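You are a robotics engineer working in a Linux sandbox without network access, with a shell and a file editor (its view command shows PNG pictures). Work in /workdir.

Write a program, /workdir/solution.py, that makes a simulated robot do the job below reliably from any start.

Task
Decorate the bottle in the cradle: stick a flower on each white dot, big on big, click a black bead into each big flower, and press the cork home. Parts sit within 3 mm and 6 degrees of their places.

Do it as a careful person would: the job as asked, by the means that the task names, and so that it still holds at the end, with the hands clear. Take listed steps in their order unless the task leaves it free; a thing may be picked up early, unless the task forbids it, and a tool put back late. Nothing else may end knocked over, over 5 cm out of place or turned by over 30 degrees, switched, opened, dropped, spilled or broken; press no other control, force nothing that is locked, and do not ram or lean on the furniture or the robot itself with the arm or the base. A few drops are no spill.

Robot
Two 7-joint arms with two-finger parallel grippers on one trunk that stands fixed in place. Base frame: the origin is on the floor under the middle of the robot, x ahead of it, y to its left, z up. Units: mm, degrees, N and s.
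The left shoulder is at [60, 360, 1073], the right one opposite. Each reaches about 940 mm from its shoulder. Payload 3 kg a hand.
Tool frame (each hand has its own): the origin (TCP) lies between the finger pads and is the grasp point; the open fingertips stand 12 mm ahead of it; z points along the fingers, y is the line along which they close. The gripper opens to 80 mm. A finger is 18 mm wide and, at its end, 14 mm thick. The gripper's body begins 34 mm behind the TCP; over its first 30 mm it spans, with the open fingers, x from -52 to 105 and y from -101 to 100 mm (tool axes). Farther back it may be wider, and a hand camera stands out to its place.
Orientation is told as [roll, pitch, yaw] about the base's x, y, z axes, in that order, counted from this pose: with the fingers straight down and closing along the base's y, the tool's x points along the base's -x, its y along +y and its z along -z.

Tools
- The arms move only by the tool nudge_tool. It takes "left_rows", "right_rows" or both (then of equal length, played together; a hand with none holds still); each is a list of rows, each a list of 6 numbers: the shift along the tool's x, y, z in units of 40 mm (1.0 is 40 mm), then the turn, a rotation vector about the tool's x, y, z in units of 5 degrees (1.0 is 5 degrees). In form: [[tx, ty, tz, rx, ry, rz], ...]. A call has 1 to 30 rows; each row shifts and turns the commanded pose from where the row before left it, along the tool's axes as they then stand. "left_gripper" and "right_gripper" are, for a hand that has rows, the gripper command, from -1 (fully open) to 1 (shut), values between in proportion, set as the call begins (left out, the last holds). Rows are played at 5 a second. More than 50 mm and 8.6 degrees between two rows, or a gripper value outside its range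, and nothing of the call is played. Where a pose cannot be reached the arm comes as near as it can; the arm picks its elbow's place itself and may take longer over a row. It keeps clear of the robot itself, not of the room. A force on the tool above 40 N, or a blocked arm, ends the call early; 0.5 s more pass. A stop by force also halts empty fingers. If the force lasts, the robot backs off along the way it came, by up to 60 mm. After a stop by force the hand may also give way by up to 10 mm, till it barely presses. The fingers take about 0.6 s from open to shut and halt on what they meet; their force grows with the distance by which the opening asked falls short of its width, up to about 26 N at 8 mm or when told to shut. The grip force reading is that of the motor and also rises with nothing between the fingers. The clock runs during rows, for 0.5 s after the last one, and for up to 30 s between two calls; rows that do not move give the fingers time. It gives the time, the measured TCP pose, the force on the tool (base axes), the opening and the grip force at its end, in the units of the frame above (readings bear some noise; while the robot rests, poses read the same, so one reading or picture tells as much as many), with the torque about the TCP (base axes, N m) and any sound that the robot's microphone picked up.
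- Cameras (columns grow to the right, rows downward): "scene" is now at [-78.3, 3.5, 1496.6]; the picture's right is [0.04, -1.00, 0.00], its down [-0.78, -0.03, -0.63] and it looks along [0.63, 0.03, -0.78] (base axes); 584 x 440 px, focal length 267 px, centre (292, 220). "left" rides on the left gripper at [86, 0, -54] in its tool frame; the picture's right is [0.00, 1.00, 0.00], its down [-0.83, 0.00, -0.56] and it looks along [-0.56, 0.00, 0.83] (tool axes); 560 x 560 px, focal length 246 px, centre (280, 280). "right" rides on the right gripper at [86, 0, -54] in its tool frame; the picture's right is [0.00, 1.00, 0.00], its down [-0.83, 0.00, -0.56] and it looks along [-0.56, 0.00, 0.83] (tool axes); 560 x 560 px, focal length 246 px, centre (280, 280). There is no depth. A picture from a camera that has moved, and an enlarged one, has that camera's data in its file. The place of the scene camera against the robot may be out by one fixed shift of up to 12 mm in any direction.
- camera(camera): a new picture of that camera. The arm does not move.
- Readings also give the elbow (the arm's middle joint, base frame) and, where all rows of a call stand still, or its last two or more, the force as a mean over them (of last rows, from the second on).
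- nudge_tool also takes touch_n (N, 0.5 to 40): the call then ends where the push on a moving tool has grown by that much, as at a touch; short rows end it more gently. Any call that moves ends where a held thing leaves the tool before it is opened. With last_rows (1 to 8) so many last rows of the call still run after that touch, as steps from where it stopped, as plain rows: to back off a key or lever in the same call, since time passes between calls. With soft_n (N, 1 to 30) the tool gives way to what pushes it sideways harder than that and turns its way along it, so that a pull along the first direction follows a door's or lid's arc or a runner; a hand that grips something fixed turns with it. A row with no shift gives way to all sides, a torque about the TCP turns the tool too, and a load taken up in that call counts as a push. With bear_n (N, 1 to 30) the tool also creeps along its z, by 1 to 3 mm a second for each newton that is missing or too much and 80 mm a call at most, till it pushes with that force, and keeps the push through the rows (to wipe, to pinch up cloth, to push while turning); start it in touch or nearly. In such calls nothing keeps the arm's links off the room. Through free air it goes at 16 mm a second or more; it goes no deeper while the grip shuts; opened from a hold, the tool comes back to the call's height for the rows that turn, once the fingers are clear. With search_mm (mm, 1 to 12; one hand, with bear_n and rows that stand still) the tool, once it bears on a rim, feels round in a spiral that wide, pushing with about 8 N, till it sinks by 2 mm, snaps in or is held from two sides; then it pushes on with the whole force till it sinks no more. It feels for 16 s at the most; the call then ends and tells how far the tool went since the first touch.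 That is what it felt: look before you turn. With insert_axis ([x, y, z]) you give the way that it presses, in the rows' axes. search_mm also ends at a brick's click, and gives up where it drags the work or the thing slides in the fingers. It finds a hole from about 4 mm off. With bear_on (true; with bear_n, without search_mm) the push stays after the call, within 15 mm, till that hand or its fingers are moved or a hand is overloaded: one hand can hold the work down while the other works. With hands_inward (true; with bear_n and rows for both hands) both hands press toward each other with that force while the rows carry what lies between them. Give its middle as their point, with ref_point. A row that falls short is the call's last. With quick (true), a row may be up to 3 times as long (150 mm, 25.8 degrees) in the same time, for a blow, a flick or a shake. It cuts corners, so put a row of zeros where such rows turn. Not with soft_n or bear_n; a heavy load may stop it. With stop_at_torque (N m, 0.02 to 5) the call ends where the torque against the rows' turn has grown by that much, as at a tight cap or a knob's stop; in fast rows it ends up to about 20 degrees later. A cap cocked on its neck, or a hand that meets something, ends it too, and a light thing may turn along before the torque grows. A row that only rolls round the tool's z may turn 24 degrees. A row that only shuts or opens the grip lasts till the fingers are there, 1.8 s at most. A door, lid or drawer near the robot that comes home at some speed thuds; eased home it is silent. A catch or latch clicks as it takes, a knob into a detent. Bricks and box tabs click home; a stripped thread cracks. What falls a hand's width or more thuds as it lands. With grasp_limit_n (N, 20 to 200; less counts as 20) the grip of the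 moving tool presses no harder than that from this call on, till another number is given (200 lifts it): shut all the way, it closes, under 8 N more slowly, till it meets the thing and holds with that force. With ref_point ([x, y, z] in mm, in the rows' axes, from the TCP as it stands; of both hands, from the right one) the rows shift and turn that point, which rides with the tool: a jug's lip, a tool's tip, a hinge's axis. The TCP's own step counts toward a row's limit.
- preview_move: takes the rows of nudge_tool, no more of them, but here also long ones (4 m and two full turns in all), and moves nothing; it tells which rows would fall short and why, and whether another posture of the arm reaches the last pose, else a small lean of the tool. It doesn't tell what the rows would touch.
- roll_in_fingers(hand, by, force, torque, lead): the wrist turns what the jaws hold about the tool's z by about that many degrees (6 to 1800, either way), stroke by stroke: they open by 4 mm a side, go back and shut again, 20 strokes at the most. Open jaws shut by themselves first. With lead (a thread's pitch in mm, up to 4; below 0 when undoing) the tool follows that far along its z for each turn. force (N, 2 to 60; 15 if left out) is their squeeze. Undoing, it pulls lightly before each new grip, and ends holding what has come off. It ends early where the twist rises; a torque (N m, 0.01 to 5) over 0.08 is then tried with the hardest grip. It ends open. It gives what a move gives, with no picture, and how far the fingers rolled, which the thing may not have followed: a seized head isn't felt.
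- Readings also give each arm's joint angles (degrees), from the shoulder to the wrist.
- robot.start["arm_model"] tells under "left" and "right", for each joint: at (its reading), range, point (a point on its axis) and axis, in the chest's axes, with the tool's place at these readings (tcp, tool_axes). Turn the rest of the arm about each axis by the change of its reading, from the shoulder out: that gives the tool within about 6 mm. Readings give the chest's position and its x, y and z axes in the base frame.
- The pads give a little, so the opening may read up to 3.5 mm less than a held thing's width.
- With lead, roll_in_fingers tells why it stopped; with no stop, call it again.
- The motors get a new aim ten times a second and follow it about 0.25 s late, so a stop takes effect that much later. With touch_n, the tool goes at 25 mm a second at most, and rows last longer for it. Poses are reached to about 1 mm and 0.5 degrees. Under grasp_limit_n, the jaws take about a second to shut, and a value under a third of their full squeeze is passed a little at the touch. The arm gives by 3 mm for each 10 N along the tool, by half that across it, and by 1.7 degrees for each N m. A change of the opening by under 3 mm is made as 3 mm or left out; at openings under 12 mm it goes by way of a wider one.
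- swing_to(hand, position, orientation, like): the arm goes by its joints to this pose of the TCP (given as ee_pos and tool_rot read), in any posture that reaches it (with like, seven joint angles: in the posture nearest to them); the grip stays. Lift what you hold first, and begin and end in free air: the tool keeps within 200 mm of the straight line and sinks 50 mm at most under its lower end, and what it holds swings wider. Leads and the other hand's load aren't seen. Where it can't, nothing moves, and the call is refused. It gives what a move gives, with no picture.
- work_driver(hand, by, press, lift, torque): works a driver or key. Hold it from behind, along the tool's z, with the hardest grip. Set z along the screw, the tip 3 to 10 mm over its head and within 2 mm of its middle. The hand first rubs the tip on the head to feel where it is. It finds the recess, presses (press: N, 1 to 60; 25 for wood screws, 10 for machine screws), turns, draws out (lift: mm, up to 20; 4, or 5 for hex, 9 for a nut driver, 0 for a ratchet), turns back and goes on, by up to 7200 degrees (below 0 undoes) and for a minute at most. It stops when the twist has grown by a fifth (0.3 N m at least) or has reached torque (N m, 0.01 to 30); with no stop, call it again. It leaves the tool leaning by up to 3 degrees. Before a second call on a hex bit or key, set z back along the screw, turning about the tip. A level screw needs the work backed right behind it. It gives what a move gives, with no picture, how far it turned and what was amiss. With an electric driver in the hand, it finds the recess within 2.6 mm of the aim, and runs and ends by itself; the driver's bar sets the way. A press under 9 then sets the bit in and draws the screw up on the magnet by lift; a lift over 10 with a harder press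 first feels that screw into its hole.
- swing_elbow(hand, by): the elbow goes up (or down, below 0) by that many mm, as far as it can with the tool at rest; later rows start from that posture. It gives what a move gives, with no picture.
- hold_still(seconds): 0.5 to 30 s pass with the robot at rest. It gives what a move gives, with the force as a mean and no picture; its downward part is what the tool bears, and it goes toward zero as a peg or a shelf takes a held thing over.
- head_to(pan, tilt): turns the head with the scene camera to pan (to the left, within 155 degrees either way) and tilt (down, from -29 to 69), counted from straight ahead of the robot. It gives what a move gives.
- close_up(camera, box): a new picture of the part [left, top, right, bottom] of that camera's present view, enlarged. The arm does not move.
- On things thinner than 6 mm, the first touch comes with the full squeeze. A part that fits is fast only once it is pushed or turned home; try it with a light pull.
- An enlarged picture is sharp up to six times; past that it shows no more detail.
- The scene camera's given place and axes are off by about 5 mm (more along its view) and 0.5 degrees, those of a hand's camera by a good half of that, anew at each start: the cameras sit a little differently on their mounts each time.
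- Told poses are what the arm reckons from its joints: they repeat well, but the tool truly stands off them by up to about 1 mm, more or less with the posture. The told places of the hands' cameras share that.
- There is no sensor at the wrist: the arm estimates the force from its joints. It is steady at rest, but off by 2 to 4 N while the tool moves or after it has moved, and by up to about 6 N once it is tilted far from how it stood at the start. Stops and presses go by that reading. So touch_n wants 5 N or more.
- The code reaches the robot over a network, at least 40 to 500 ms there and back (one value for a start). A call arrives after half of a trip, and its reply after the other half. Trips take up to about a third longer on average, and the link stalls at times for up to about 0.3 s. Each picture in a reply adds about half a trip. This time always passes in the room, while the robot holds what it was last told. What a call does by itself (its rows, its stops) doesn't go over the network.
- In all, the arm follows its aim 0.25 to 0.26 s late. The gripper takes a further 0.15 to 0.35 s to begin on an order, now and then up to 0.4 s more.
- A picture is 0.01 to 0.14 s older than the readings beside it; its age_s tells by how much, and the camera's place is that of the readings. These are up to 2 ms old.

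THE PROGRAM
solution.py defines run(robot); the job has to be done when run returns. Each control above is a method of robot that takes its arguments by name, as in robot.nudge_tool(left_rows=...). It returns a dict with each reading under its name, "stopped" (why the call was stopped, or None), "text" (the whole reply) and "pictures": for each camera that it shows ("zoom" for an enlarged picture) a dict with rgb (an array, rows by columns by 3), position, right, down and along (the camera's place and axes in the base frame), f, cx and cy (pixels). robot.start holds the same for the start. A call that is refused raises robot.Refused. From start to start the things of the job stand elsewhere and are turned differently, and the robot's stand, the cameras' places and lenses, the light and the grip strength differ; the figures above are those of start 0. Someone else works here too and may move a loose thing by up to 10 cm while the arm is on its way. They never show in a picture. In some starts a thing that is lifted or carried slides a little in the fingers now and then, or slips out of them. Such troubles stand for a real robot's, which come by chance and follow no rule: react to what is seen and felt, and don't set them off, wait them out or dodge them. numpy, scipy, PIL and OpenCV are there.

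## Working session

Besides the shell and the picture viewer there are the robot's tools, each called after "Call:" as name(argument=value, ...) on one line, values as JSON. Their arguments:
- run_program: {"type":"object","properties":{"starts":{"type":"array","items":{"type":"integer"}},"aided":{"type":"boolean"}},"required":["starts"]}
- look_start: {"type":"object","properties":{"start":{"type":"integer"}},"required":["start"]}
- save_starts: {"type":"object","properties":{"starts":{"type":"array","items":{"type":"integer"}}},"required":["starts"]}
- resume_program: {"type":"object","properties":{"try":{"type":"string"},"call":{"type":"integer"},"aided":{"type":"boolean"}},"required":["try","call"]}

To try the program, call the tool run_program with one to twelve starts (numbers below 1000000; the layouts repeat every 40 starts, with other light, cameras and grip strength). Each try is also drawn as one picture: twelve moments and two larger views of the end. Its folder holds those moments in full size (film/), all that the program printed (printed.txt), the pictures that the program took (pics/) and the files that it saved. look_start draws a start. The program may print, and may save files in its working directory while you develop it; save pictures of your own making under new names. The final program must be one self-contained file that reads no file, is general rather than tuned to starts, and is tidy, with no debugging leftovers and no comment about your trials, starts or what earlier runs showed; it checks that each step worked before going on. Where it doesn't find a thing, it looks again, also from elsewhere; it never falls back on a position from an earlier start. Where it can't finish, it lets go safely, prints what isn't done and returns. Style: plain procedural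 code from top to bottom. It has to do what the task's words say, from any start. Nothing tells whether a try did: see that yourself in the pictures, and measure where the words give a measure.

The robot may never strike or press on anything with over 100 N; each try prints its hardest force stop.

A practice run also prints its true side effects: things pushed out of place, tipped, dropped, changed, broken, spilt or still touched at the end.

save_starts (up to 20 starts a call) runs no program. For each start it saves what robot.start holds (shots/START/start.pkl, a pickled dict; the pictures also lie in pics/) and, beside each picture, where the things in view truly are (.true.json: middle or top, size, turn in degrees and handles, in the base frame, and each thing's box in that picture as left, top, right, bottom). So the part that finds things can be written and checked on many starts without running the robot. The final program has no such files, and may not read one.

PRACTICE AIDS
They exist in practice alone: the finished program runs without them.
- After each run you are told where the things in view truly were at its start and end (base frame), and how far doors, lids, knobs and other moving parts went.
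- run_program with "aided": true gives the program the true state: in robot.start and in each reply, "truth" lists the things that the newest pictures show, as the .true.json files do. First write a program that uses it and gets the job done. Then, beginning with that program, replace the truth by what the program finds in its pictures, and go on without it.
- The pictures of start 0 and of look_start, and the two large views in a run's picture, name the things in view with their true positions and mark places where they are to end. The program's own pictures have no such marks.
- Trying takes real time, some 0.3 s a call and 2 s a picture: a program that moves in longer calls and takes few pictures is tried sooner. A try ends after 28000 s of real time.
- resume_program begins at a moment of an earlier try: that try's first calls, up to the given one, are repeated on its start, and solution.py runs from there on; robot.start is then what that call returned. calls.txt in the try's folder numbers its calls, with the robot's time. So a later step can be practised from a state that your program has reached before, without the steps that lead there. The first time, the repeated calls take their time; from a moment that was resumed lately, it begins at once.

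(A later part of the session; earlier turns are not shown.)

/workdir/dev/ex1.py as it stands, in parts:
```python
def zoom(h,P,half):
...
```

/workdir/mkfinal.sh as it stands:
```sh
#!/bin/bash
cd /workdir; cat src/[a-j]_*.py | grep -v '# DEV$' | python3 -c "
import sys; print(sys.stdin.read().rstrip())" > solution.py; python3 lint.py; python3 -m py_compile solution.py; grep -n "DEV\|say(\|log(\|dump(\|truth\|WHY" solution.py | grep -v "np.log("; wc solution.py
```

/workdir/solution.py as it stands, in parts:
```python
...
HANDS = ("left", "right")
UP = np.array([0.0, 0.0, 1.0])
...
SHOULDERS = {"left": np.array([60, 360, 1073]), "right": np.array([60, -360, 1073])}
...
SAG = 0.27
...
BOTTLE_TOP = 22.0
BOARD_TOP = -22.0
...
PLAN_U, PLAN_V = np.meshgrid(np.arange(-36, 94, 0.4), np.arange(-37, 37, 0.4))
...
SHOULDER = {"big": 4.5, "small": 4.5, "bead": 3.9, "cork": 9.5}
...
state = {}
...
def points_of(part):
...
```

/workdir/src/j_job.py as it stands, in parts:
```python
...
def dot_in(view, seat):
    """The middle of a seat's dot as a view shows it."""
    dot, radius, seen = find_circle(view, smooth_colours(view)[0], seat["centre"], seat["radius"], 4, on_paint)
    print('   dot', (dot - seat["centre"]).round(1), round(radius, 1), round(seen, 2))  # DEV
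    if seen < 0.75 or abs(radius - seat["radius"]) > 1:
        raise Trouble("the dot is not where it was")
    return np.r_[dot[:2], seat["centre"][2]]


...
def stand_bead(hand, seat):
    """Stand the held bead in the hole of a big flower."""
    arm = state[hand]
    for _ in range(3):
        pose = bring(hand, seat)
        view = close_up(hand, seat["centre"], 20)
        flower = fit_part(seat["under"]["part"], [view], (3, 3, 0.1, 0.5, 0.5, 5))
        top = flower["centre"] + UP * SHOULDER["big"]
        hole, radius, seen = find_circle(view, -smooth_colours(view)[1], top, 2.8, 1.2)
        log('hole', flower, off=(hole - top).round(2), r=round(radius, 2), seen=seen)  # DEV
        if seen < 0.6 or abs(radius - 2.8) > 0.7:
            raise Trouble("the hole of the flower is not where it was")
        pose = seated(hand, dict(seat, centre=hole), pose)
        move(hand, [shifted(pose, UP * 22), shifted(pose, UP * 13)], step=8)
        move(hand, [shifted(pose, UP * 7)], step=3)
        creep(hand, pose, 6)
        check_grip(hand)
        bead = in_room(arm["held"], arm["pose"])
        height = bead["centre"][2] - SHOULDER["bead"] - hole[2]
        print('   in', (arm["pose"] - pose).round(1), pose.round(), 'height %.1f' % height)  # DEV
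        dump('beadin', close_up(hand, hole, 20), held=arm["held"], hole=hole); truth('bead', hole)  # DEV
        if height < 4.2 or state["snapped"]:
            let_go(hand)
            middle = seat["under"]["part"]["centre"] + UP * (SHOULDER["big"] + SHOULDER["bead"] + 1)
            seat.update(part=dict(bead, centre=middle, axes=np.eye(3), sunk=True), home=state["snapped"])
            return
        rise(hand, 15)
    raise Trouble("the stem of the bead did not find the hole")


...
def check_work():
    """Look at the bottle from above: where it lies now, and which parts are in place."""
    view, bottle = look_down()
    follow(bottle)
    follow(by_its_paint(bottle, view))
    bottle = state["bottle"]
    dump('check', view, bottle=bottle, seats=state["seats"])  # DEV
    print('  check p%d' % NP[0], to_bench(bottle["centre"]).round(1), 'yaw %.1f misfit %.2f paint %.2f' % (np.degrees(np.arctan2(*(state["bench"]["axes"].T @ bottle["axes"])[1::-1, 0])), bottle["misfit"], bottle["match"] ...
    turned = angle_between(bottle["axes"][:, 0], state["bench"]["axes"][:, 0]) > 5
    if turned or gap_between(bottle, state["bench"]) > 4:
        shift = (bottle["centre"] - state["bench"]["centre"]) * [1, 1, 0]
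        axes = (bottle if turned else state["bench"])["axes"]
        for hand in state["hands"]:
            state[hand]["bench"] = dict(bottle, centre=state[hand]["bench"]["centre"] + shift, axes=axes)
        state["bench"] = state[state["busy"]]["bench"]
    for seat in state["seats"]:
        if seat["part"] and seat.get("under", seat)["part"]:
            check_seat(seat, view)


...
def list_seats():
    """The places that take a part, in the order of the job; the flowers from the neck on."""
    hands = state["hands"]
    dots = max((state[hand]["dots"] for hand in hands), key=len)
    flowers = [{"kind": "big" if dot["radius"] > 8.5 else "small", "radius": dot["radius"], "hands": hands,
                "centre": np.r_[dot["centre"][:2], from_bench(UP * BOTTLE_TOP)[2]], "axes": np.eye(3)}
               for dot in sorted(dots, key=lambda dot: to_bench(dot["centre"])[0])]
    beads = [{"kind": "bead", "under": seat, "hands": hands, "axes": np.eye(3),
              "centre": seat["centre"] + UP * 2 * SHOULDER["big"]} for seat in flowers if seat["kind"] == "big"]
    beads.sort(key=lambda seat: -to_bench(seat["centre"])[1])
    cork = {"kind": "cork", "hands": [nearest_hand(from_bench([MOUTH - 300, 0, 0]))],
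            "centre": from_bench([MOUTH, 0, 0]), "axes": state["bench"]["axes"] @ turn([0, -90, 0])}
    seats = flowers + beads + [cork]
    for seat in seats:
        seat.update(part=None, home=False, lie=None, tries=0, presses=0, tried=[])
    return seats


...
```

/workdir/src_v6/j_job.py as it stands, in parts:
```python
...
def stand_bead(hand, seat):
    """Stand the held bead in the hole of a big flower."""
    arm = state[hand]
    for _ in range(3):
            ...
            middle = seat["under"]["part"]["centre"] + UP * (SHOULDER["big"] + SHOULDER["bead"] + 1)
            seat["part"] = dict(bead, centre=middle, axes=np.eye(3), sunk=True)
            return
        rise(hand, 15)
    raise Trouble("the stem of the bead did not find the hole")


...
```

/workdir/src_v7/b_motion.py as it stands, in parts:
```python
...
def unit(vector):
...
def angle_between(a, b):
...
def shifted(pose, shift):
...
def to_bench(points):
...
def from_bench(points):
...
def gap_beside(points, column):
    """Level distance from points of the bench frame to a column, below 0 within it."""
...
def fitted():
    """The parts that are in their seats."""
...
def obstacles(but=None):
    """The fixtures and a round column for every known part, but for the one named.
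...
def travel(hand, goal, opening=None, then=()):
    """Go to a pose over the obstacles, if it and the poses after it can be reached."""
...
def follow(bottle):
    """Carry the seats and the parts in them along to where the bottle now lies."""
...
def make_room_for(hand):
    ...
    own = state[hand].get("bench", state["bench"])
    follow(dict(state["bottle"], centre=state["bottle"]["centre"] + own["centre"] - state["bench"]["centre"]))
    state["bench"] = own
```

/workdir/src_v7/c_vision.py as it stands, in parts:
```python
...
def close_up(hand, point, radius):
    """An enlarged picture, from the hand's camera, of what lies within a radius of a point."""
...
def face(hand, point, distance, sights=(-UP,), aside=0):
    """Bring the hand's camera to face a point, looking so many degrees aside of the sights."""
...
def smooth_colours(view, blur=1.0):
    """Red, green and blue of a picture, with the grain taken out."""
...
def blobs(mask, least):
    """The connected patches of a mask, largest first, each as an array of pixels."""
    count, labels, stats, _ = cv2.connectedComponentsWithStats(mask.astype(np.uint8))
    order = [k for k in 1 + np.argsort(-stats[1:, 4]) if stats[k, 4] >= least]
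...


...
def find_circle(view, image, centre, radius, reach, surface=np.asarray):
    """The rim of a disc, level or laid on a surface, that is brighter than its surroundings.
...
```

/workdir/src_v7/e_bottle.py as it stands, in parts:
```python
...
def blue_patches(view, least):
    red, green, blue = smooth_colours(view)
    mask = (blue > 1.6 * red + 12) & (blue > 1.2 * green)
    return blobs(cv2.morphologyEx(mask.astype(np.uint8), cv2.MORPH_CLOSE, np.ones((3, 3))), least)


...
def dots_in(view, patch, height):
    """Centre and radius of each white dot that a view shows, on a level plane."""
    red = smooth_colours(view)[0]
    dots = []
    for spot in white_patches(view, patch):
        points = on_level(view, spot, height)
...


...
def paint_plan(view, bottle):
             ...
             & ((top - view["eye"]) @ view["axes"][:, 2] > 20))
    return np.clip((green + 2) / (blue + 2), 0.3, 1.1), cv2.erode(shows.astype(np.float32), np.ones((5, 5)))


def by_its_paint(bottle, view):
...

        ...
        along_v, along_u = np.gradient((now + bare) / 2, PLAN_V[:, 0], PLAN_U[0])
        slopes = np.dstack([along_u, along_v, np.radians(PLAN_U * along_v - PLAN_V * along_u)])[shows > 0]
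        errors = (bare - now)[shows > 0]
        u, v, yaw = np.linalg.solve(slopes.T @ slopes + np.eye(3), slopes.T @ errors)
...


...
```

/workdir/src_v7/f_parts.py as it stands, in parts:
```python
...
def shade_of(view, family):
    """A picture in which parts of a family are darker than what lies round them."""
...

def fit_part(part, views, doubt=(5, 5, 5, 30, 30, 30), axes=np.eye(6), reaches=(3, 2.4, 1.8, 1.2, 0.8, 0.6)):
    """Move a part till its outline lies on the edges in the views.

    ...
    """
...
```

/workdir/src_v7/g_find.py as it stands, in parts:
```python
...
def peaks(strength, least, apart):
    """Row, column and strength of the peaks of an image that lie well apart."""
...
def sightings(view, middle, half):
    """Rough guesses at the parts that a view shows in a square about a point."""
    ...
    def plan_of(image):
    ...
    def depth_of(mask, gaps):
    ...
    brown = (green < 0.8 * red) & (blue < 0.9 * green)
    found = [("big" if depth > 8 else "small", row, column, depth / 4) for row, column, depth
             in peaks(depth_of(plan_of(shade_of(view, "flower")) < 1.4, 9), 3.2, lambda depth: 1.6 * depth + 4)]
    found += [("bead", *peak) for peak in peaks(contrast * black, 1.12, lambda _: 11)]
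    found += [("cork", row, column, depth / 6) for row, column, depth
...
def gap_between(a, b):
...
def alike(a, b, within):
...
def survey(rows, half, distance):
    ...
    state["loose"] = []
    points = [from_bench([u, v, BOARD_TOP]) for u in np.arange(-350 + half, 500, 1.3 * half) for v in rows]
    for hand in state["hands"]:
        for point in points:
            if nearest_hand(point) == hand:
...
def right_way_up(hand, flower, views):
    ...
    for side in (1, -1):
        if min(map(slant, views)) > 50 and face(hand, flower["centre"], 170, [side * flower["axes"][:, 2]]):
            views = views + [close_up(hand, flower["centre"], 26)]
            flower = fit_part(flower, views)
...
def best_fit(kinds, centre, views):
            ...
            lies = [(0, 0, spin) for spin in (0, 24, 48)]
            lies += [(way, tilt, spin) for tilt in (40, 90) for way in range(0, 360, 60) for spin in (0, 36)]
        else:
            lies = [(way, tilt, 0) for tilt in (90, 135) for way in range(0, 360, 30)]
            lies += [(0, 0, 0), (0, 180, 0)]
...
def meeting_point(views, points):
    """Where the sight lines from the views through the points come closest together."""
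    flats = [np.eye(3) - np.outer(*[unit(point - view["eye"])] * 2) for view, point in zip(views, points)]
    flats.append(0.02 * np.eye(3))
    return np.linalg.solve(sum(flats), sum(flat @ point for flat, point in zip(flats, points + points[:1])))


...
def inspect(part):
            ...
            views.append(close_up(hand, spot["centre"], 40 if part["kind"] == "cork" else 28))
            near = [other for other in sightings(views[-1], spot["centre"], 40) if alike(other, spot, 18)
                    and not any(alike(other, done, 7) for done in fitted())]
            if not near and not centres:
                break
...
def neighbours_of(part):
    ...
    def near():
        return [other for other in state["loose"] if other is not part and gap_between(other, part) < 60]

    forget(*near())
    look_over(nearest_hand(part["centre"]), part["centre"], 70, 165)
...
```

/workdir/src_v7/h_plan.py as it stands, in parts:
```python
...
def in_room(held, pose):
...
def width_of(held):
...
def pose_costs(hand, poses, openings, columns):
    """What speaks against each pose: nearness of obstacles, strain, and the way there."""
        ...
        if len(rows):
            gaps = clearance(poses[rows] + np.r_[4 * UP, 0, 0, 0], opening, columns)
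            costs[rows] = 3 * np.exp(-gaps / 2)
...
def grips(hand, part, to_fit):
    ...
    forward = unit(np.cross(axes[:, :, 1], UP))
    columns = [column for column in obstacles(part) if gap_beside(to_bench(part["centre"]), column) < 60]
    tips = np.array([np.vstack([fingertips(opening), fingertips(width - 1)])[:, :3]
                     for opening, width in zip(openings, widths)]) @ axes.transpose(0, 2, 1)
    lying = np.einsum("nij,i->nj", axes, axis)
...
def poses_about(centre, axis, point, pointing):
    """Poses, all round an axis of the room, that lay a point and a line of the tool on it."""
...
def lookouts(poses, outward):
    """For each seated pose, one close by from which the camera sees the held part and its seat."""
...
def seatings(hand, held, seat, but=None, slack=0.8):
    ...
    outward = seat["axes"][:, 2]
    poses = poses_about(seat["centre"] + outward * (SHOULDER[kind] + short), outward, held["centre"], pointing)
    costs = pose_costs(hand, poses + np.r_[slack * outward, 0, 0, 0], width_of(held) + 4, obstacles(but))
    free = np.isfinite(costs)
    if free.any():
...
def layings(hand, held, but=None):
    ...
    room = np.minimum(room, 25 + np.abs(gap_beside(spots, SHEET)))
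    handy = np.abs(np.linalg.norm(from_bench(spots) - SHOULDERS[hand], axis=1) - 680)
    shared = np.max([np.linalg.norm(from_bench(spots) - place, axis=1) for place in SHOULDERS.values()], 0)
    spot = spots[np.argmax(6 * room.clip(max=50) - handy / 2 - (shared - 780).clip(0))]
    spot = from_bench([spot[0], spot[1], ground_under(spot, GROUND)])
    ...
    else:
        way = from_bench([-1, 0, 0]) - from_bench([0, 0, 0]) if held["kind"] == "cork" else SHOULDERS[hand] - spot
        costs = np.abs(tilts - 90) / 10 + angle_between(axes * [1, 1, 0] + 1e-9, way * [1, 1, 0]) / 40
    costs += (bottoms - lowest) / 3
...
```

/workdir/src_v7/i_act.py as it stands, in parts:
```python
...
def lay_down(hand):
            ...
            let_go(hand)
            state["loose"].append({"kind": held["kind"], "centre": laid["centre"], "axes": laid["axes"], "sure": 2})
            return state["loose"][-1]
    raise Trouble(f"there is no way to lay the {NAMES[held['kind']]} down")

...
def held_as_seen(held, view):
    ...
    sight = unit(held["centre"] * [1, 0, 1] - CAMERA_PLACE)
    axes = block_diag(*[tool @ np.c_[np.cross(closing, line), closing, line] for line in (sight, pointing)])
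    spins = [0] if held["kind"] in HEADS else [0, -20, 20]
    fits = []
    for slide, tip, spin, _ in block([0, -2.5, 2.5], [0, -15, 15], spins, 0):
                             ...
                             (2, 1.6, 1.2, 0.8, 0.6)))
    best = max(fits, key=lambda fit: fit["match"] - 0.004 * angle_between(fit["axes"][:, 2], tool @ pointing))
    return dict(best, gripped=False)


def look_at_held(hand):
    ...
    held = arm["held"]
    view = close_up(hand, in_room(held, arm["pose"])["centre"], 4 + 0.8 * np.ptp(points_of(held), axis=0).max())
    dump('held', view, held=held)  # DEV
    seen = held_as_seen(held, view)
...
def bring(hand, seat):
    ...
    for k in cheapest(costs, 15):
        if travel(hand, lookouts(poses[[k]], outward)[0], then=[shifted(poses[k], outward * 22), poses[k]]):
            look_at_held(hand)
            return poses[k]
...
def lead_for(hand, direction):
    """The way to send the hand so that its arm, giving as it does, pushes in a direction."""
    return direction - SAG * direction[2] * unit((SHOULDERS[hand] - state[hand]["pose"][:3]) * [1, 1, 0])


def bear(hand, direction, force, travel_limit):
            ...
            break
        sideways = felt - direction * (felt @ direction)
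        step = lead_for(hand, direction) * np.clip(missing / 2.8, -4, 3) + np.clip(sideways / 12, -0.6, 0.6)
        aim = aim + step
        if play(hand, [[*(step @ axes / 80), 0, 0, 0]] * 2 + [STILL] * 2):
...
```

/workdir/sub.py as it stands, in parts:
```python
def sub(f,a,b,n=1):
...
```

```bash
cd /workdir; cat > /tmp/e.py <<'E'
from sub import *
sub('src/b_motion.py','''    follow(dict(state["bottle"], centre=state["bottle"]["centre"] + own["centre"] - state["bench"]["centre"]))
''','''    shift = own["centre"] - state["bench"]["centre"]
    follow(dict(state["bottle"], centre=state["bottle"]["centre"] + shift))
''')
sub('src/c_vision.py','count, labels, stats, _ =','_, labels, stats, _ =')
sub('src/e_bottle.py','''    red, green, blue = smooth_colours(view)
    body =''','''    red, _, blue = smooth_colours(view)
    body =''')
sub('src/e_bottle.py','''    return np.clip((green + 2) / (blue + 2), 0.3, 1.1), cv2.erode(shows.astype(np.float32), np.ones((5, 5)))
''','''    paint = np.clip((green + 2) / (blue + 2), 0.3, 1.1)
    return paint, cv2.erode(shows.astype(np.float32), np.ones((5, 5)))
''')
sub('src/e_bottle.py','''        slopes = np.dstack([along_u, along_v, np.radians(PLAN_U * along_v - PLAN_V * along_u)])[shows > 0]
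''','''        around = np.radians(PLAN_U * along_v - PLAN_V * along_u)
        slopes = np.dstack([along_u, along_v, around])[shows > 0]
''')
sub('src/f_parts.py','''axes=np.eye(6), reaches=(3,''','''axes=np.eye(6),
             reaches=(3,''')
sub('src/g_find.py','''    found = [("big" if depth > 8 else "small", row, column, depth / 4) for row, column, depth
             in peaks(depth_of(plan_of(shade_of(view, "flower")) < 1.4, 9), 3.2, lambda depth: 1.6 * depth + 4)]
''','''    yellow = plan_of(shade_of(view, "flower")) < 1.4
    found = [("big" if depth > 8 else "small", row, column, depth / 4) for row, column, depth
             in peaks(depth_of(yellow, 9), 3.2, lambda depth: 1.6 * depth + 4)]
''')
sub('src/g_find.py','''    points = [from_bench([u, v, BOARD_TOP]) for u in np.arange(-350 + half, 500, 1.3 * half) for v in rows]
''','''    points = [from_bench([u, v, BOARD_TOP])
              for u in np.arange(-350 + half, 500, 1.3 * half) for v in rows]
''')
sub('src/g_find.py','''        if min(map(slant, views)) > 50 and face(hand, flower["centre"], 170, [side * flower["axes"][:, 2]]):
''','''        sight = side * flower["axes"][:, 2]
        if min(map(slant, views)) > 50 and face(hand, flower["centre"], 170, [sight]):
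''')
sub('src/g_find.py','''            lies += [(way, tilt, spin) for tilt in (40, 90) for way in range(0, 360, 60) for spin in (0, 36)]
''','''            lies += [(way, tilt, spin)
                     for tilt in (40, 90) for way in range(0, 360, 60) for spin in (0, 36)]
''')
sub('src/g_find.py','''    flats = [np.eye(3) - np.outer(*[unit(point - view["eye"])] * 2) for view, point in zip(views, points)]
    flats.append(0.02 * np.eye(3))
    return np.linalg.solve(sum(flats), sum(flat @ point for flat, point in zip(flats, points + points[:1])))
''','''    sights = [unit(point - view["eye"]) for view, point in zip(views, points)]
    flats = [np.eye(3) - np.outer(sight, sight) for sight in sights] + [0.02 * np.eye(3)]
    pulls = [flat @ point for flat, point in zip(flats, points + points[:1])]
    return np.linalg.solve(sum(flats), sum(pulls))
''')
sub('src/g_find.py','''            near = [other for other in sightings(views[-1], spot["centre"], 40) if alike(other, spot, 18)
                    and not any(alike(other, done, 7) for done in fitted())]
''','''            near = [other for other in sightings(views[-1], spot["centre"], 40)
                    if alike(other, spot, 18) and not any(alike(other, done, 7) for done in fitted())]
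''')
sub('src/g_find.py','''        return [other for other in state["loose"] if other is not part and gap_between(other, part) < 60]
''','''        return [other for other in state["loose"]
                if other is not part and gap_between(other, part) < 60]
''')
sub('src/h_plan.py','''    columns = [column for column in obstacles(part) if gap_beside(to_bench(part["centre"]), column) < 60]
''','''    columns = [column for column in obstacles(part)
               if gap_beside(to_bench(part["centre"]), column) < 60]
''')
sub('src/h_plan.py','''    poses = poses_about(seat["centre"] + outward * (SHOULDER[kind] + short), outward, held["centre"], pointing)
    costs = pose_costs(hand, poses + np.r_[slack * outward, 0, 0, 0], width_of(held) + 4, obstacles(but))
''','''    place = seat["centre"] + outward * (SHOULDER[kind] + short)
    poses = poses_about(place, outward, held["centre"], pointing)
    costs = pose_costs(hand, shifted(poses, slack * outward), width_of(held) + 4, obstacles(but))
''')
sub('src/h_plan.py','''    handy = np.abs(np.linalg.norm(from_bench(spots) - SHOULDERS[hand], axis=1) - 680)
    shared = np.max([np.linalg.norm(from_bench(spots) - place, axis=1) for place in SHOULDERS.values()], 0)
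''','''    reaches = {side: np.linalg.norm(from_bench(spots) - SHOULDERS[side], axis=1) for side in HANDS}
    handy, shared = np.abs(reaches[hand] - 680), np.maximum(*reaches.values())
''')
sub('src/h_plan.py','''        way = from_bench([-1, 0, 0]) - from_bench([0, 0, 0]) if held["kind"] == "cork" else SHOULDERS[hand] - spot
''','''        way = -state["bench"]["axes"][:, 0] if held["kind"] == "cork" else SHOULDERS[hand] - spot
''')
sub('src/h_plan.py','''poses[rows] + np.r_[4 * UP, 0, 0, 0]''','''shifted(poses[rows], 4 * UP)''')
sub('src/i_act.py','''            state["loose"].append({"kind": held["kind"], "centre": laid["centre"], "axes": laid["axes"], "sure": 2})
''','''            state["loose"].append({"kind": held["kind"], "centre": laid["centre"],
                                   "axes": laid["axes"], "sure": 2})
''')
sub('src/i_act.py','''    axes = block_diag(*[tool @ np.c_[np.cross(closing, line), closing, line] for line in (sight, pointing)])
''','''    axes = block_diag(*[tool @ np.c_[np.cross(closing, line), closing, line]
                        for line in (sight, pointing)])
''')
sub('src/i_act.py','''    best = max(fits, key=lambda fit: fit["match"] - 0.004 * angle_between(fit["axes"][:, 2], tool @ pointing))
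    return dict(best, gripped=False)
''','''    scores = [fit["match"] - 0.004 * angle_between(fit["axes"][:, 2], tool @ pointing) for fit in fits]
    return dict(fits[np.argmax(scores)], gripped=False)
''')
sub('src/i_act.py','''    view = close_up(hand, in_room(held, arm["pose"])["centre"], 4 + 0.8 * np.ptp(points_of(held), axis=0).max())
''','''    size = np.ptp(points_of(held), axis=0).max()
    view = close_up(hand, in_room(held, arm["pose"])["centre"], 4 + 0.8 * size)
''')
sub('src/i_act.py','''        if travel(hand, lookouts(poses[[k]], outward)[0], then=[shifted(poses[k], outward * 22), poses[k]]):
''','''        way_in = [shifted(poses[k], outward * 22), poses[k]]
        if travel(hand, lookouts(poses[[k]], outward)[0], then=way_in):
''')
sub('src/i_act.py','''    return direction - SAG * direction[2] * unit((SHOULDERS[hand] - state[hand]["pose"][:3]) * [1, 1, 0])
''','''    inward = unit((SHOULDERS[hand] - state[hand]["pose"][:3]) * [1, 1, 0])
    return direction - SAG * direction[2] * inward
''')
sub('src/i_act.py','''        sideways = felt - direction * (felt @ direction)
        step = lead_for(hand, direction) * np.clip(missing / 2.8, -4, 3) + np.clip(sideways / 12, -0.6, 0.6)
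''','''        aside = np.clip((felt - direction * (felt @ direction)) / 12, -0.6, 0.6)
        step = lead_for(hand, direction) * np.clip(missing / 2.8, -4, 3) + aside
''')
sub('src/j_job.py','''    dot, radius, seen = find_circle(view, smooth_colours(view)[0], seat["centre"], seat["radius"], 4, on_paint)
''','''    red = smooth_colours(view)[0]
    dot, radius, seen = find_circle(view, red, seat["centre"], seat["radius"], 4, on_paint)
''')
sub('src/j_job.py','''            seat.update(part=dict(bead, centre=middle, axes=np.eye(3), sunk=True), home=state["snapped"])
''','''            seat["part"] = dict(bead, centre=middle, axes=np.eye(3), sunk=True)
            seat["home"] = state["snapped"]
''')
sub('src/j_job.py','''        for hand in state["hands"]:
            state[hand]["bench"] = dict(bottle, centre=state[hand]["bench"]["centre"] + shift, axes=axes)
''','''        for arm in [state[hand] for hand in state["hands"]]:
            arm["bench"] = dict(bottle, centre=arm["bench"]["centre"] + shift, axes=axes)
''')
sub('src/j_job.py','''    flowers = [{"kind": "big" if dot["radius"] > 8.5 else "small", "radius": dot["radius"], "hands": hands,
                "centre": np.r_[dot["centre"][:2], from_bench(UP * BOTTLE_TOP)[2]], "axes": np.eye(3)}
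               for dot in sorted(dots, key=lambda dot: to_bench(dot["centre"])[0])]
    beads = [{"kind": "bead", "under": seat, "hands": hands, "axes": np.eye(3),
              "centre": seat["centre"] + UP * 2 * SHOULDER["big"]} for seat in flowers if seat["kind"] == "big"]
''','''    flowers = [{"kind": "big" if dot["radius"] > 8.5 else "small", "radius": dot["radius"],
                "centre": np.r_[dot["centre"][:2], from_bench(UP * BOTTLE_TOP)[2]],
                "axes": np.eye(3), "hands": hands}
               for dot in sorted(dots, key=lambda dot: to_bench(dot["centre"])[0])]
    beads = [{"kind": "bead", "under": seat, "centre": seat["centre"] + UP * 2 * SHOULDER["big"],
              "axes": np.eye(3), "hands": hands} for seat in flowers if seat["kind"] == "big"]
''')
E
PYTHONPATH=/workdir python3 /tmp/e.py; sed -i 's/>110/>104/' lint.py; ./mkfinal.sh; grep -n "yellow" solution.py
```

```text
 1958 11070 88565 solution.py
1016:    yellow = plan_of(shade_of(view, "flower")) < 1.4
1018:             in peaks(depth_of(yellow, 9), 3.2, lambda depth: 1.6 * depth + 4)]
```

View /workdir/runs/047_start5/film.png

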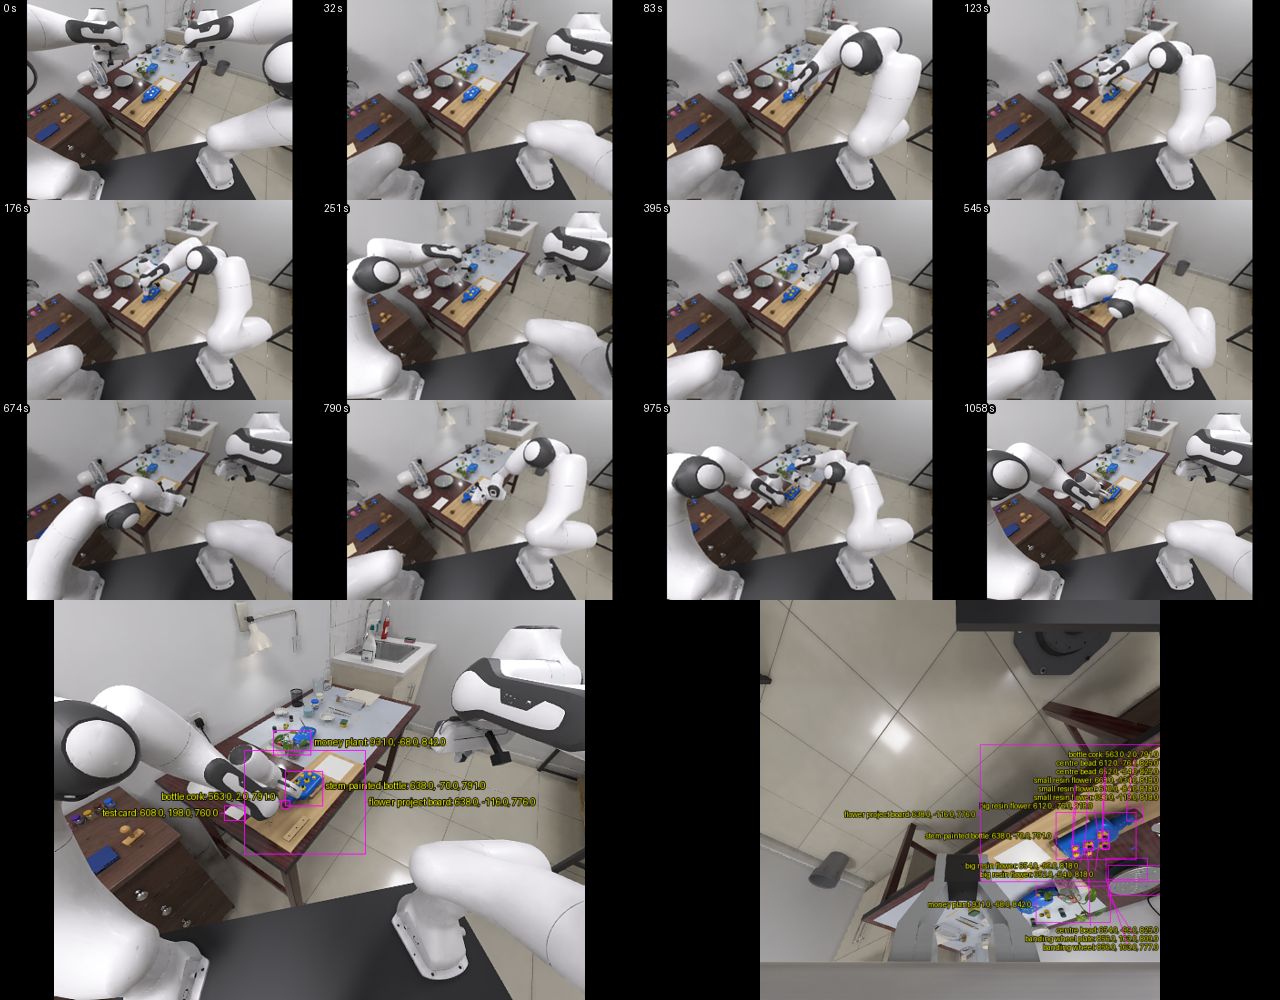

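```bash
cd /workdir; ls runs/047_start5 | grep -v "^d_"; ls runs/047_start5/film | head -20; ls runs/047_start5/pics | tail -5; du -sh runs; df -h /workdir | tail -1; cp solution.py final_v1.py
```

```text
calls.txt
film
film.png
log.txt
out.txt
pics
printed.txt
solution.py
00_0s.png
01_32s.png
02_83s.png
03_123s.png
04_176s.png
05_251s.png
06_395s.png
07_545s.png
08_674s.png
09_790s.png
10_975s.png
11_1058s.png
774_zoom.png
791_scene.json
791_scene.png
796_left.json
796_left.png
7.0G	runs
/dev/vda        252G  8.6G   73G  11% /
```

Call:
run_program(starts=[40,41,46,54,57,58])

```text
start 40: the program ran to its end; ended at 1077 s after 734 calls; force stops 0; side effects: none; picture: runs/048_start40/film.png
truly, at the start (base frame, mm): big resin flower middle [434.0, 65.0, 773.0], turned -110.0 degrees; big resin flower middle [834.0, -210.0, 764.0], turned -100.0 degrees; big resin flower middle [586.0, -82.0, 773.0], turned 13.0 degrees; small resin flower middle [520.0, 219.0, 773.0], turned -60.0 degrees; small resin flower middle [628.0, -184.0, 773.0], turned 162.0 degrees; small resin flower middle [747.0, -103.0, 775.0], turned 62.0 degrees; centre bead middle [475.0, 232.0, 775.0], turned -119.0 degrees; centre bead middle [486.0, -60.0, 775.0], turned 107.0 degrees; bottle cork middle [408.0, 234.0, 785.0], turned -134.0 degrees; fan vanes middle [715.0, 474.0, 959.0], turned to 0.0 degrees (shut 0.0, open 180.0); test card middle [537.0, 340.0, 760.0], turned -40.0 degrees; banding wheel plate middle [785.0, 304.0, 809.0], turned to -0.0 degrees (shut 0.0, open 180.0); fan middle [688.0, 519.0, 909.0], turned 31.0 degrees; stem-painted bottle middle [560.0, 76.0, 791.0], turned 45.0 degrees; fan speed dial middle [721.0, 464.0, 807.0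], turned to 0.0 degrees (shut 0.0, open 120.0); banding wheel middle [785.0, 304.0, 777.0], turned -45.0 degrees
truly, at the end (base frame, mm): big resin flower middle [539.0, 67.0, 817.0], turned -108.0 degrees; big resin flower middle [581.0, 45.0, 817.0], turned -95.0 degrees; big resin flower middle [579.0, 90.0, 817.0], turned 51.0 degrees; small resin flower middle [616.0, 58.0, 817.0], turned -60.0 degrees; small resin flower middle [625.0, 23.0, 817.0], turned 158.0 degrees; small resin flower middle [592.0, 8.0, 817.0], turned -161.0 degrees; centre bead middle [539.0, 67.0, 825.0], turned -90.0 degrees; centre bead middle [579.0, 90.0, 825.0], turned 76.0 degrees; centre bead middle [581.0, 45.0, 825.0], turned -155.0 degrees; bottle cork middle [489.0, 145.0, 791.0], turned -134.0 degrees; rubber stamp middle [396.0, 679.0, 856.0], turned -35.0 degrees; ink pad lid middle [313.0, 766.0, 835.0], turned to -0.0 degrees (shut 0.0, open 150.0); ink pad middle [314.0, 767.0, 826.0], turned -45.0 degrees; fan vanes middle [715.0, 474.0, 959.0], turned to 0.0 degrees (shut 0.0, open 180.0); test card middle [537.0, 340.0, 760.0], turned -40.0 degrees
truly, parts that move: fan vanes turns from 0 (shut) to 180 (open) degrees: 0 at the start, 0 to 0 on the way, 0 at the end; banding wheel plate turns from 0 (shut) to 180 (open) degrees: -0 at the start, -0 to -0 on the way, -0 at the end; fan speed dial turns from 0 (shut) to 120 (open) degrees: 0 at the start, 0 to 0 on the way, 0 at the end; ink pad lid turns from 0 (shut) to 150 (open) degrees: -0 at the start, -0 to -0 on the way, -0 at the end
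the stem of the bead did not find the hole
Done: every part is in its place.

start 41: the program ran to its end; ended at 1008 s after 688 calls; force stops 0; side effects: none; picture: runs/048_start41/film.png
truly, at the start (base frame, mm): big resin flower middle [834.0, -159.0, 774.0], turned 113.0 degrees; big resin flower middle [722.0, -291.0, 773.0], turned 54.0 degrees; big resin flower middle [559.0, -139.0, 772.0], turned 41.0 degrees; small resin flower middle [511.0, -43.0, 773.0], turned -82.0 degrees; small resin flower middle [484.0, -86.0, 764.0], turned 109.0 degrees; small resin flower middle [641.0, -209.0, 773.0], turned 171.0 degrees; centre bead middle [555.0, -57.0, 775.0], turned -114.0 degrees; centre bead middle [461.0, 55.0, 775.0], turned -49.0 degrees; centre bead middle [489.0, 178.0, 775.0], turned -101.0 degrees; bottle cork middle [444.0, 199.0, 785.0], turned -135.0 degrees; stem-painted bottle middle [596.0, 41.0, 791.0], turned 45.0 degrees; test card middle [573.0, 304.0, 760.0], turned -40.0 degrees; flower project board middle [594.0, 0.0, 776.0], turned -45.0 degrees; fan vanes middle [751.0, 439.0, 959.0], turned to 0.0 degrees (shut 0.0, open 180.0); banding wheel plate middle [820.0, 269.0, 809.0], turned to -0.0 degrees (shut 0.0, open 180.0); banding wheel middle [820.0, 269.0, 777.0], turned -45.0 degrees
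truly, at the end (base frame, mm): big resin flower middle [617.0, 51.0, 817.0], turned 114.0 degrees; big resin flower middle [618.0, 6.0, 817.0], turned 84.0 degrees; big resin flower middle [575.0, 31.0, 817.0], turned 166.0 degrees; small resin flower middle [653.0, 21.0, 817.0], turned -78.0 degrees; small resin flower middle [629.0, -31.0, 817.0], turned 126.0 degrees; small resin flower middle [662.0, -15.0, 817.0], turned 162.0 degrees; centre bead middle [617.0, 51.0, 825.0], turned 140.0 degrees; centre bead middle [618.0, 6.0, 825.0], turned -127.0 degrees; centre bead middle [575.0, 31.0, 825.0], turned -174.0 degrees; bottle cork middle [527.0, 109.0, 791.0], turned -135.0 degrees; rubber stamp middle [431.0, 643.0, 856.0], turned -35.0 degrees; ink pad lid middle [349.0, 731.0, 835.0], turned to -0.0 degrees (shut 0.0, open 150.0); ink pad middle [349.0, 731.0, 826.0], turned -45.0 degrees
truly, parts that move: fan vanes turns from 0 (shut) to 180 (open) degrees: 0 at the start, 0 to 0 on the way, 0 at the end; banding wheel plate turns from 0 (shut) to 180 (open) degrees: -0 at the start, -0 to -0 on the way, -0 at the end; ink pad lid turns from 0 (shut) to 150 (open) degrees: -0 at the start, -0 to -0 on the way, -0 at the end; fan speed dial turns from 0 (shut) to 120 (open) degrees: 0 at the start, 0 to 0 on the way, 0 at the end
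Done: every part is in its place.

start 46: the program ran to its end; ended at 1124 s after 680 calls; force stops 0; side effects: none; picture: runs/048_start46/film.png
truly, at the start (base frame, mm): big resin flower middle [649.0, -126.0, 775.0], turned -107.0 degrees; big resin flower middle [593.0, -178.0, 775.0], turned -70.0 degrees; big resin flower middle [714.0, -132.0, 775.0], turned 74.0 degrees; small resin flower middle [643.0, -238.0, 773.0], turned 180.0 degrees; small resin flower middle [504.0, -97.0, 773.0], turned 140.0 degrees; small resin flower middle [801.0, -267.0, 764.0], turned -10.0 degrees; centre bead middle [490.0, -64.0, 775.0], turned 164.0 degrees; centre bead middle [542.0, -138.0, 775.0], turned 27.0 degrees; centre bead middle [450.0, 77.0, 775.0], turned -162.0 degrees; bottle cork middle [409.0, 163.0, 785.0], turned -135.0 degrees; fan vanes middle [716.0, 403.0, 959.0], turned to 0.0 degrees (shut 0.0, open 180.0); banding wheel plate middle [785.0, 233.0, 809.0], turned to -0.0 degrees (shut 0.0, open 180.0); fan middle [689.0, 448.0, 909.0], turned 31.0 degrees; fan speed dial middle [721.0, 393.0, 807.0], turned to 0.0 degrees (shut 0.0, open 120.0); test card middle [537.0, 269.0, 760.0], turned -40.0 degrees; banding wheel middle [785.0, 233.0, 777.0], turned -45.0 degrees
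truly, at the end (base frame, mm): big resin flower middle [540.0, -6.0, 818.0], turned -102.0 degrees; big resin flower middle [582.0, 16.0, 817.0], turned -79.0 degrees; big resin flower middle [582.0, -28.0, 817.0], turned 48.0 degrees; small resin flower middle [594.0, -66.0, 817.0], turned -156.0 degrees; small resin flower middle [615.0, -15.0, 817.0], turned 137.0 degrees; small resin flower middle [626.0, -51.0, 817.0], turned -60.0 degrees; centre bead middle [582.0, 16.0, 825.0], turned 17.0 degrees; centre bead middle [582.0, -28.0, 825.0], turned -171.0 degrees; centre bead middle [540.0, -6.0, 825.0], turned -119.0 degrees; bottle cork middle [491.0, 73.0, 791.0], turned -135.0 degrees; rubber stamp middle [396.0, 608.0, 856.0], turned -35.0 degrees; ink pad lid middle [314.0, 695.0, 835.0], turned to -0.0 degrees (shut 0.0, open 150.0); ink pad middle [314.0, 696.0, 826.0], turned -45.0 degrees; fan vanes middle [716.0, 403.0, 959.0], turned to 0.0 degrees (shut 0.0, open 180.0)
truly, parts that move: fan vanes turns from 0 (shut) to 180 (open) degrees: 0 at the start, 0 to 0 on the way, 0 at the end; banding wheel plate turns from 0 (shut) to 180 (open) degrees: -0 at the start, -0 to -0 on the way, -0 at the end; fan speed dial turns from 0 (shut) to 120 (open) degrees: 0 at the start, 0 to 0 on the way, 0 at the end; ink pad lid turns from 0 (shut) to 150 (open) degrees: -0 at the start, -0 to -0 on the way, -0 at the end
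Done: every part is in its place.

start 54: the program ran to its end; ended at 1352 s after 823 calls; force stops 0; side effects: none; picture: runs/048_start54/film.png
truly, at the start (base frame, mm): big resin flower middle [828.0, -234.0, 764.0], turned -105.0 degrees; big resin flower middle [752.0, -295.0, 764.0], turned -159.0 degrees; big resin flower middle [634.0, -41.0, 773.0], turned -107.0 degrees; small resin flower middle [452.0, -81.0, 773.0], turned -123.0 degrees; small resin flower middle [595.0, -267.0, 764.0], turned -80.0 degrees; small resin flower middle [663.0, -266.0, 773.0], turned 160.0 degrees; centre bead middle [477.0, -147.0, 766.0], turned -160.0 degrees; centre bead middle [425.0, 196.0, 775.0], turned -137.0 degrees; bottle cork middle [373.0, 199.0, 785.0], turned -134.0 degrees; stem-painted bottle middle [525.0, 41.0, 791.0], turned 45.0 degrees; fan vanes middle [680.0, 439.0, 959.0], turned to 0.0 degrees (shut 0.0, open 180.0); flower project board middle [523.0, 0.0, 776.0], turned -45.0 degrees; test card middle [502.0, 304.0, 760.0], turned -40.0 degrees; banding wheel plate middle [749.0, 269.0, 809.0], turned to -0.0 degrees (shut 0.0, open 180.0); money plant middle [825.0, 39.0, 842.0], turned -45.0 degrees; banding wheel middle [749.0, 269.0, 777.0], turned -45.0 degrees
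truly, at the end (base frame, mm): big resin flower middle [546.0, 53.0, 817.0], turned -109.0 degrees; big resin flower middle [547.0, 7.0, 817.0], turned -157.0 degrees; big resin flower middle [503.0, 31.0, 818.0], turned -60.0 degrees; small resin flower middle [581.0, 22.0, 817.0], turned -148.0 degrees; small resin flower middle [558.0, -30.0, 817.0], turned -53.0 degrees; small resin flower middle [590.0, -15.0, 817.0], turned 124.0 degrees; centre bead middle [547.0, 7.0, 825.0], turned -145.0 degrees; centre bead middle [546.0, 53.0, 825.0], turned 74.0 degrees; bottle cork middle [456.0, 109.0, 791.0], turned -135.0 degrees; rubber stamp middle [360.0, 644.0, 856.0], turned -35.0 degrees; ink pad lid middle [278.0, 731.0, 835.0], turned to -0.0 degrees (shut 0.0, open 150.0); fan vanes middle [680.0, 439.0, 959.0], turned to 0.0 degrees (shut 0.0, open 180.0); ink pad middle [278.0, 731.0, 826.0], turned -45.0 degrees; fan middle [653.0, 484.0, 909.0], turned 31.0 degrees; test card middle [502.0, 304.0, 760.0], turned -40.0 degrees
truly, parts that move: fan vanes turns from 0 (shut) to 180 (open) degrees: 0 at the start, 0 to 0 on the way, 0 at the end; banding wheel plate turns from 0 (shut) to 180 (open) degrees: -0 at the start, -0 to -0 on the way, -0 at the end; ink pad lid turns from 0 (shut) to 150 (open) degrees: -0 at the start, -0 to -0 on the way, -0 at the end; fan speed dial turns from 0 (shut) to 120 (open) degrees: 0 at the start, 0 to 0 on the way, 0 at the end
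the small flower is no longer where it was
the flower does not lie flat on its dot
Done: every part is in its place.

start 57: the program ran to its end; ended at 1320 s after 707 calls; force stops 0; side effects: none; picture: runs/048_start57/film.png
truly, at the start (base frame, mm): big resin flower middle [629.0, -150.0, 774.0], turned 31.0 degrees; big resin flower middle [754.0, -44.0, 774.0], turned 116.0 degrees; big resin flower middle [763.0, -285.0, 764.0], turned -104.0 degrees; small resin flower middle [870.0, -211.0, 764.0], turned -141.0 degrees; small resin flower middle [723.0, -115.0, 775.0], turned -115.0 degrees; small resin flower middle [694.0, -46.0, 773.0], turned -179.0 degrees; centre bead middle [449.0, 262.0, 775.0], turned -176.0 degrees; centre bead middle [498.0, -60.0, 775.0], turned 25.0 degrees; centre bead middle [524.0, 2.0, 775.0], turned -102.0 degrees; bottle cork middle [444.0, 199.0, 785.0], turned -135.0 degrees; fan vanes middle [751.0, 439.0, 959.0], turned to 0.0 degrees (shut 0.0, open 180.0); test card middle [573.0, 304.0, 760.0], turned -40.0 degrees; stem-painted bottle middle [596.0, 41.0, 791.0], turned 45.0 degrees; flower project board middle [594.0, 0.0, 776.0], turned -45.0 degrees; banding wheel plate middle [820.0, 269.0, 809.0], turned to -0.0 degrees (shut 0.0, open 180.0); fan middle [724.0, 484.0, 909.0], turned 31.0 degrees
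truly, at the end (base frame, mm): big resin flower middle [574.0, 31.0, 817.0], turned 41.0 degrees; big resin flower middle [618.0, 52.0, 817.0], turned 113.0 degrees; big resin flower middle [618.0, 9.0, 817.0], turned -96.0 degrees; small resin flower middle [662.0, -14.0, 817.0], turned -91.0 degrees; small resin flower middle [629.0, -30.0, 817.0], turned -126.0 degrees; small resin flower middle [652.0, 20.0, 817.0], turned -144.0 degrees; centre bead middle [574.0, 31.0, 825.0], turned -109.0 degrees; centre bead middle [618.0, 9.0, 825.0], turned -165.0 degrees; centre bead middle [618.0, 52.0, 825.0], turned 134.0 degrees; bottle cork middle [528.0, 109.0, 791.0], turned -135.0 degrees; rubber stamp middle [431.0, 643.0, 856.0], turned -35.0 degrees; ink pad lid middle [349.0, 731.0, 835.0], turned to -0.0 degrees (shut 0.0, open 150.0); ink pad middle [349.0, 731.0, 826.0], turned -45.0 degrees
truly, parts that move: fan vanes turns from 0 (shut) to 180 (open) degrees: 0 at the start, 0 to 0 on the way, 0 at the end; banding wheel plate turns from 0 (shut) to 180 (open) degrees: -0 at the start, -0 to -0 on the way, -0 at the end; ink pad lid turns from 0 (shut) to 150 (open) degrees: -0 at the start, -0 to -0 on the way, -0 at the end; fan speed dial turns from 0 (shut) to 120 (open) degrees: 0 at the start, 0 to 0 on the way, 0 at the end
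Done: every part is in its place.

start 58: the program ran to its end; ended at 1205 s after 821 calls; force stops 0; side effects: none; picture: runs/048_start58/film.png
truly, at the start (base frame, mm): big resin flower middle [651.0, -29.0, 773.0], turned -150.0 degrees; big resin flower middle [609.0, -133.0, 774.0], turned -68.0 degrees; big resin flower middle [710.0, -262.0, 764.0], turned 115.0 degrees; small resin flower middle [448.0, 161.0, 773.0], turned -89.0 degrees; small resin flower middle [463.0, 50.0, 773.0], turned -111.0 degrees; small resin flower middle [743.0, -73.0, 775.0], turned -120.0 degrees; centre bead middle [438.0, -45.0, 766.0], turned -18.0 degrees; centre bead middle [529.0, -87.0, 775.0], turned -12.0 degrees; bottle cork middle [408.0, 234.0, 785.0], turned -134.0 degrees; fan vanes middle [715.0, 474.0, 959.0], turned to 0.0 degrees (shut 0.0, open 180.0); banding wheel plate middle [785.0, 304.0, 809.0], turned to -0.0 degrees (shut 0.0, open 180.0); fan middle [688.0, 519.0, 909.0], turned 31.0 degrees; test card middle [537.0, 340.0, 760.0], turned -40.0 degrees; fan speed dial middle [721.0, 464.0, 807.0], turned to 0.0 degrees (shut 0.0, open 120.0); banding wheel middle [785.0, 304.0, 777.0], turned -45.0 degrees; stem-painted bottle middle [560.0, 76.0, 791.0], turned 45.0 degrees
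truly, at the end (base frame, mm): big resin flower middle [541.0, 65.0, 817.0], turned -149.0 degrees; big resin flower middle [580.0, 87.0, 817.0], turned -67.0 degrees; big resin flower middle [582.0, 44.0, 817.0], turned 113.0 degrees; small resin flower middle [627.0, 22.0, 818.0], turned -125.0 degrees; small resin flower middle [618.0, 57.0, 817.0], turned -108.0 degrees; small resin flower middle [594.0, 6.0, 817.0], turned -58.0 degrees; centre bead middle [541.0, 65.0, 825.0], turned -133.0 degrees; centre bead middle [582.0, 44.0, 825.0], turned -139.0 degrees; centre bead middle [580.0, 87.0, 825.0], turned 44.0 degrees; bottle cork middle [492.0, 145.0, 791.0], turned -135.0 degrees; rubber stamp middle [396.0, 679.0, 856.0], turned -35.0 degrees; ink pad lid middle [313.0, 766.0, 835.0], turned to -0.0 degrees (shut 0.0, open 150.0); ink pad middle [314.0, 767.0, 826.0], turned -45.0 degrees; fan vanes middle [715.0, 474.0, 959.0], turned to 0.0 degrees (shut 0.0, open 180.0); test card middle [537.0, 340.0, 760.0], turned -40.0 degrees
truly, parts that move: fan vanes turns from 0 (shut) to 180 (open) degrees: 0 at the start, 0 to 0 on the way, 0 at the end; banding wheel plate turns from 0 (shut) to 180 (open) degrees: -0 at the start, -0 to -0 on the way, -0 at the end; fan speed dial turns from 0 (shut) to 120 (open) degrees: 0 at the start, 0 to 0 on the way, 0 at the end; ink pad lid turns from 0 (shut) to 150 (open) degrees: -0 at the start, -0 to -0 on the way, -0 at the end
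there is no way to lay the bead down
Done: every part is in its place.
```

```bash
cd /workdir; for d in runs/048_*; do echo $d; cat $d/printed.txt | cut -c1-200 | head -30; done
```

```text
runs/048_start40
the stem of the bead did not find the hole
Done: every part is in its place.
runs/048_start41
Done: every part is in its place.
runs/048_start46
Done: every part is in its place.
runs/048_start54
the small flower is no longer where it was
the flower does not lie flat on its dot
Done: every part is in its place.
runs/048_start57
Done: every part is in its place.
runs/048_start58
there is no way to lay the bead down
Done: every part is in its place.
```

```bash
cd /workdir; cat > last.py <<'E'
import sys,glob,os
from PIL import Image,ImageDraw
ds=sorted(glob.glob('runs/%s_start*'%sys.argv[1]),key=lambda d:int(d.split('start')[1]))
ims=[]
for d in ds:
    f=sorted(glob.glob(d+'/pics/*zoom.png'),key=lambda p:int(os.path.basename(p).split('_')[0]))[-1]
    im=Image.open(f).convert('RGB').resize((560,560)); ImageDraw.Draw(im).text((5,5),f,fill=(255,255,0)); ims.append(im)
n=3; M=Image.new('RGB',(560*n,560*((len(ims)+n-1)//n)))
for k,im in enumerate(ims): M.paste(im,(560*(k%n),560*(k//n)))
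M.save('/tmp/m.png')
E
python3 last.py 048
```

```text
(no output)
```

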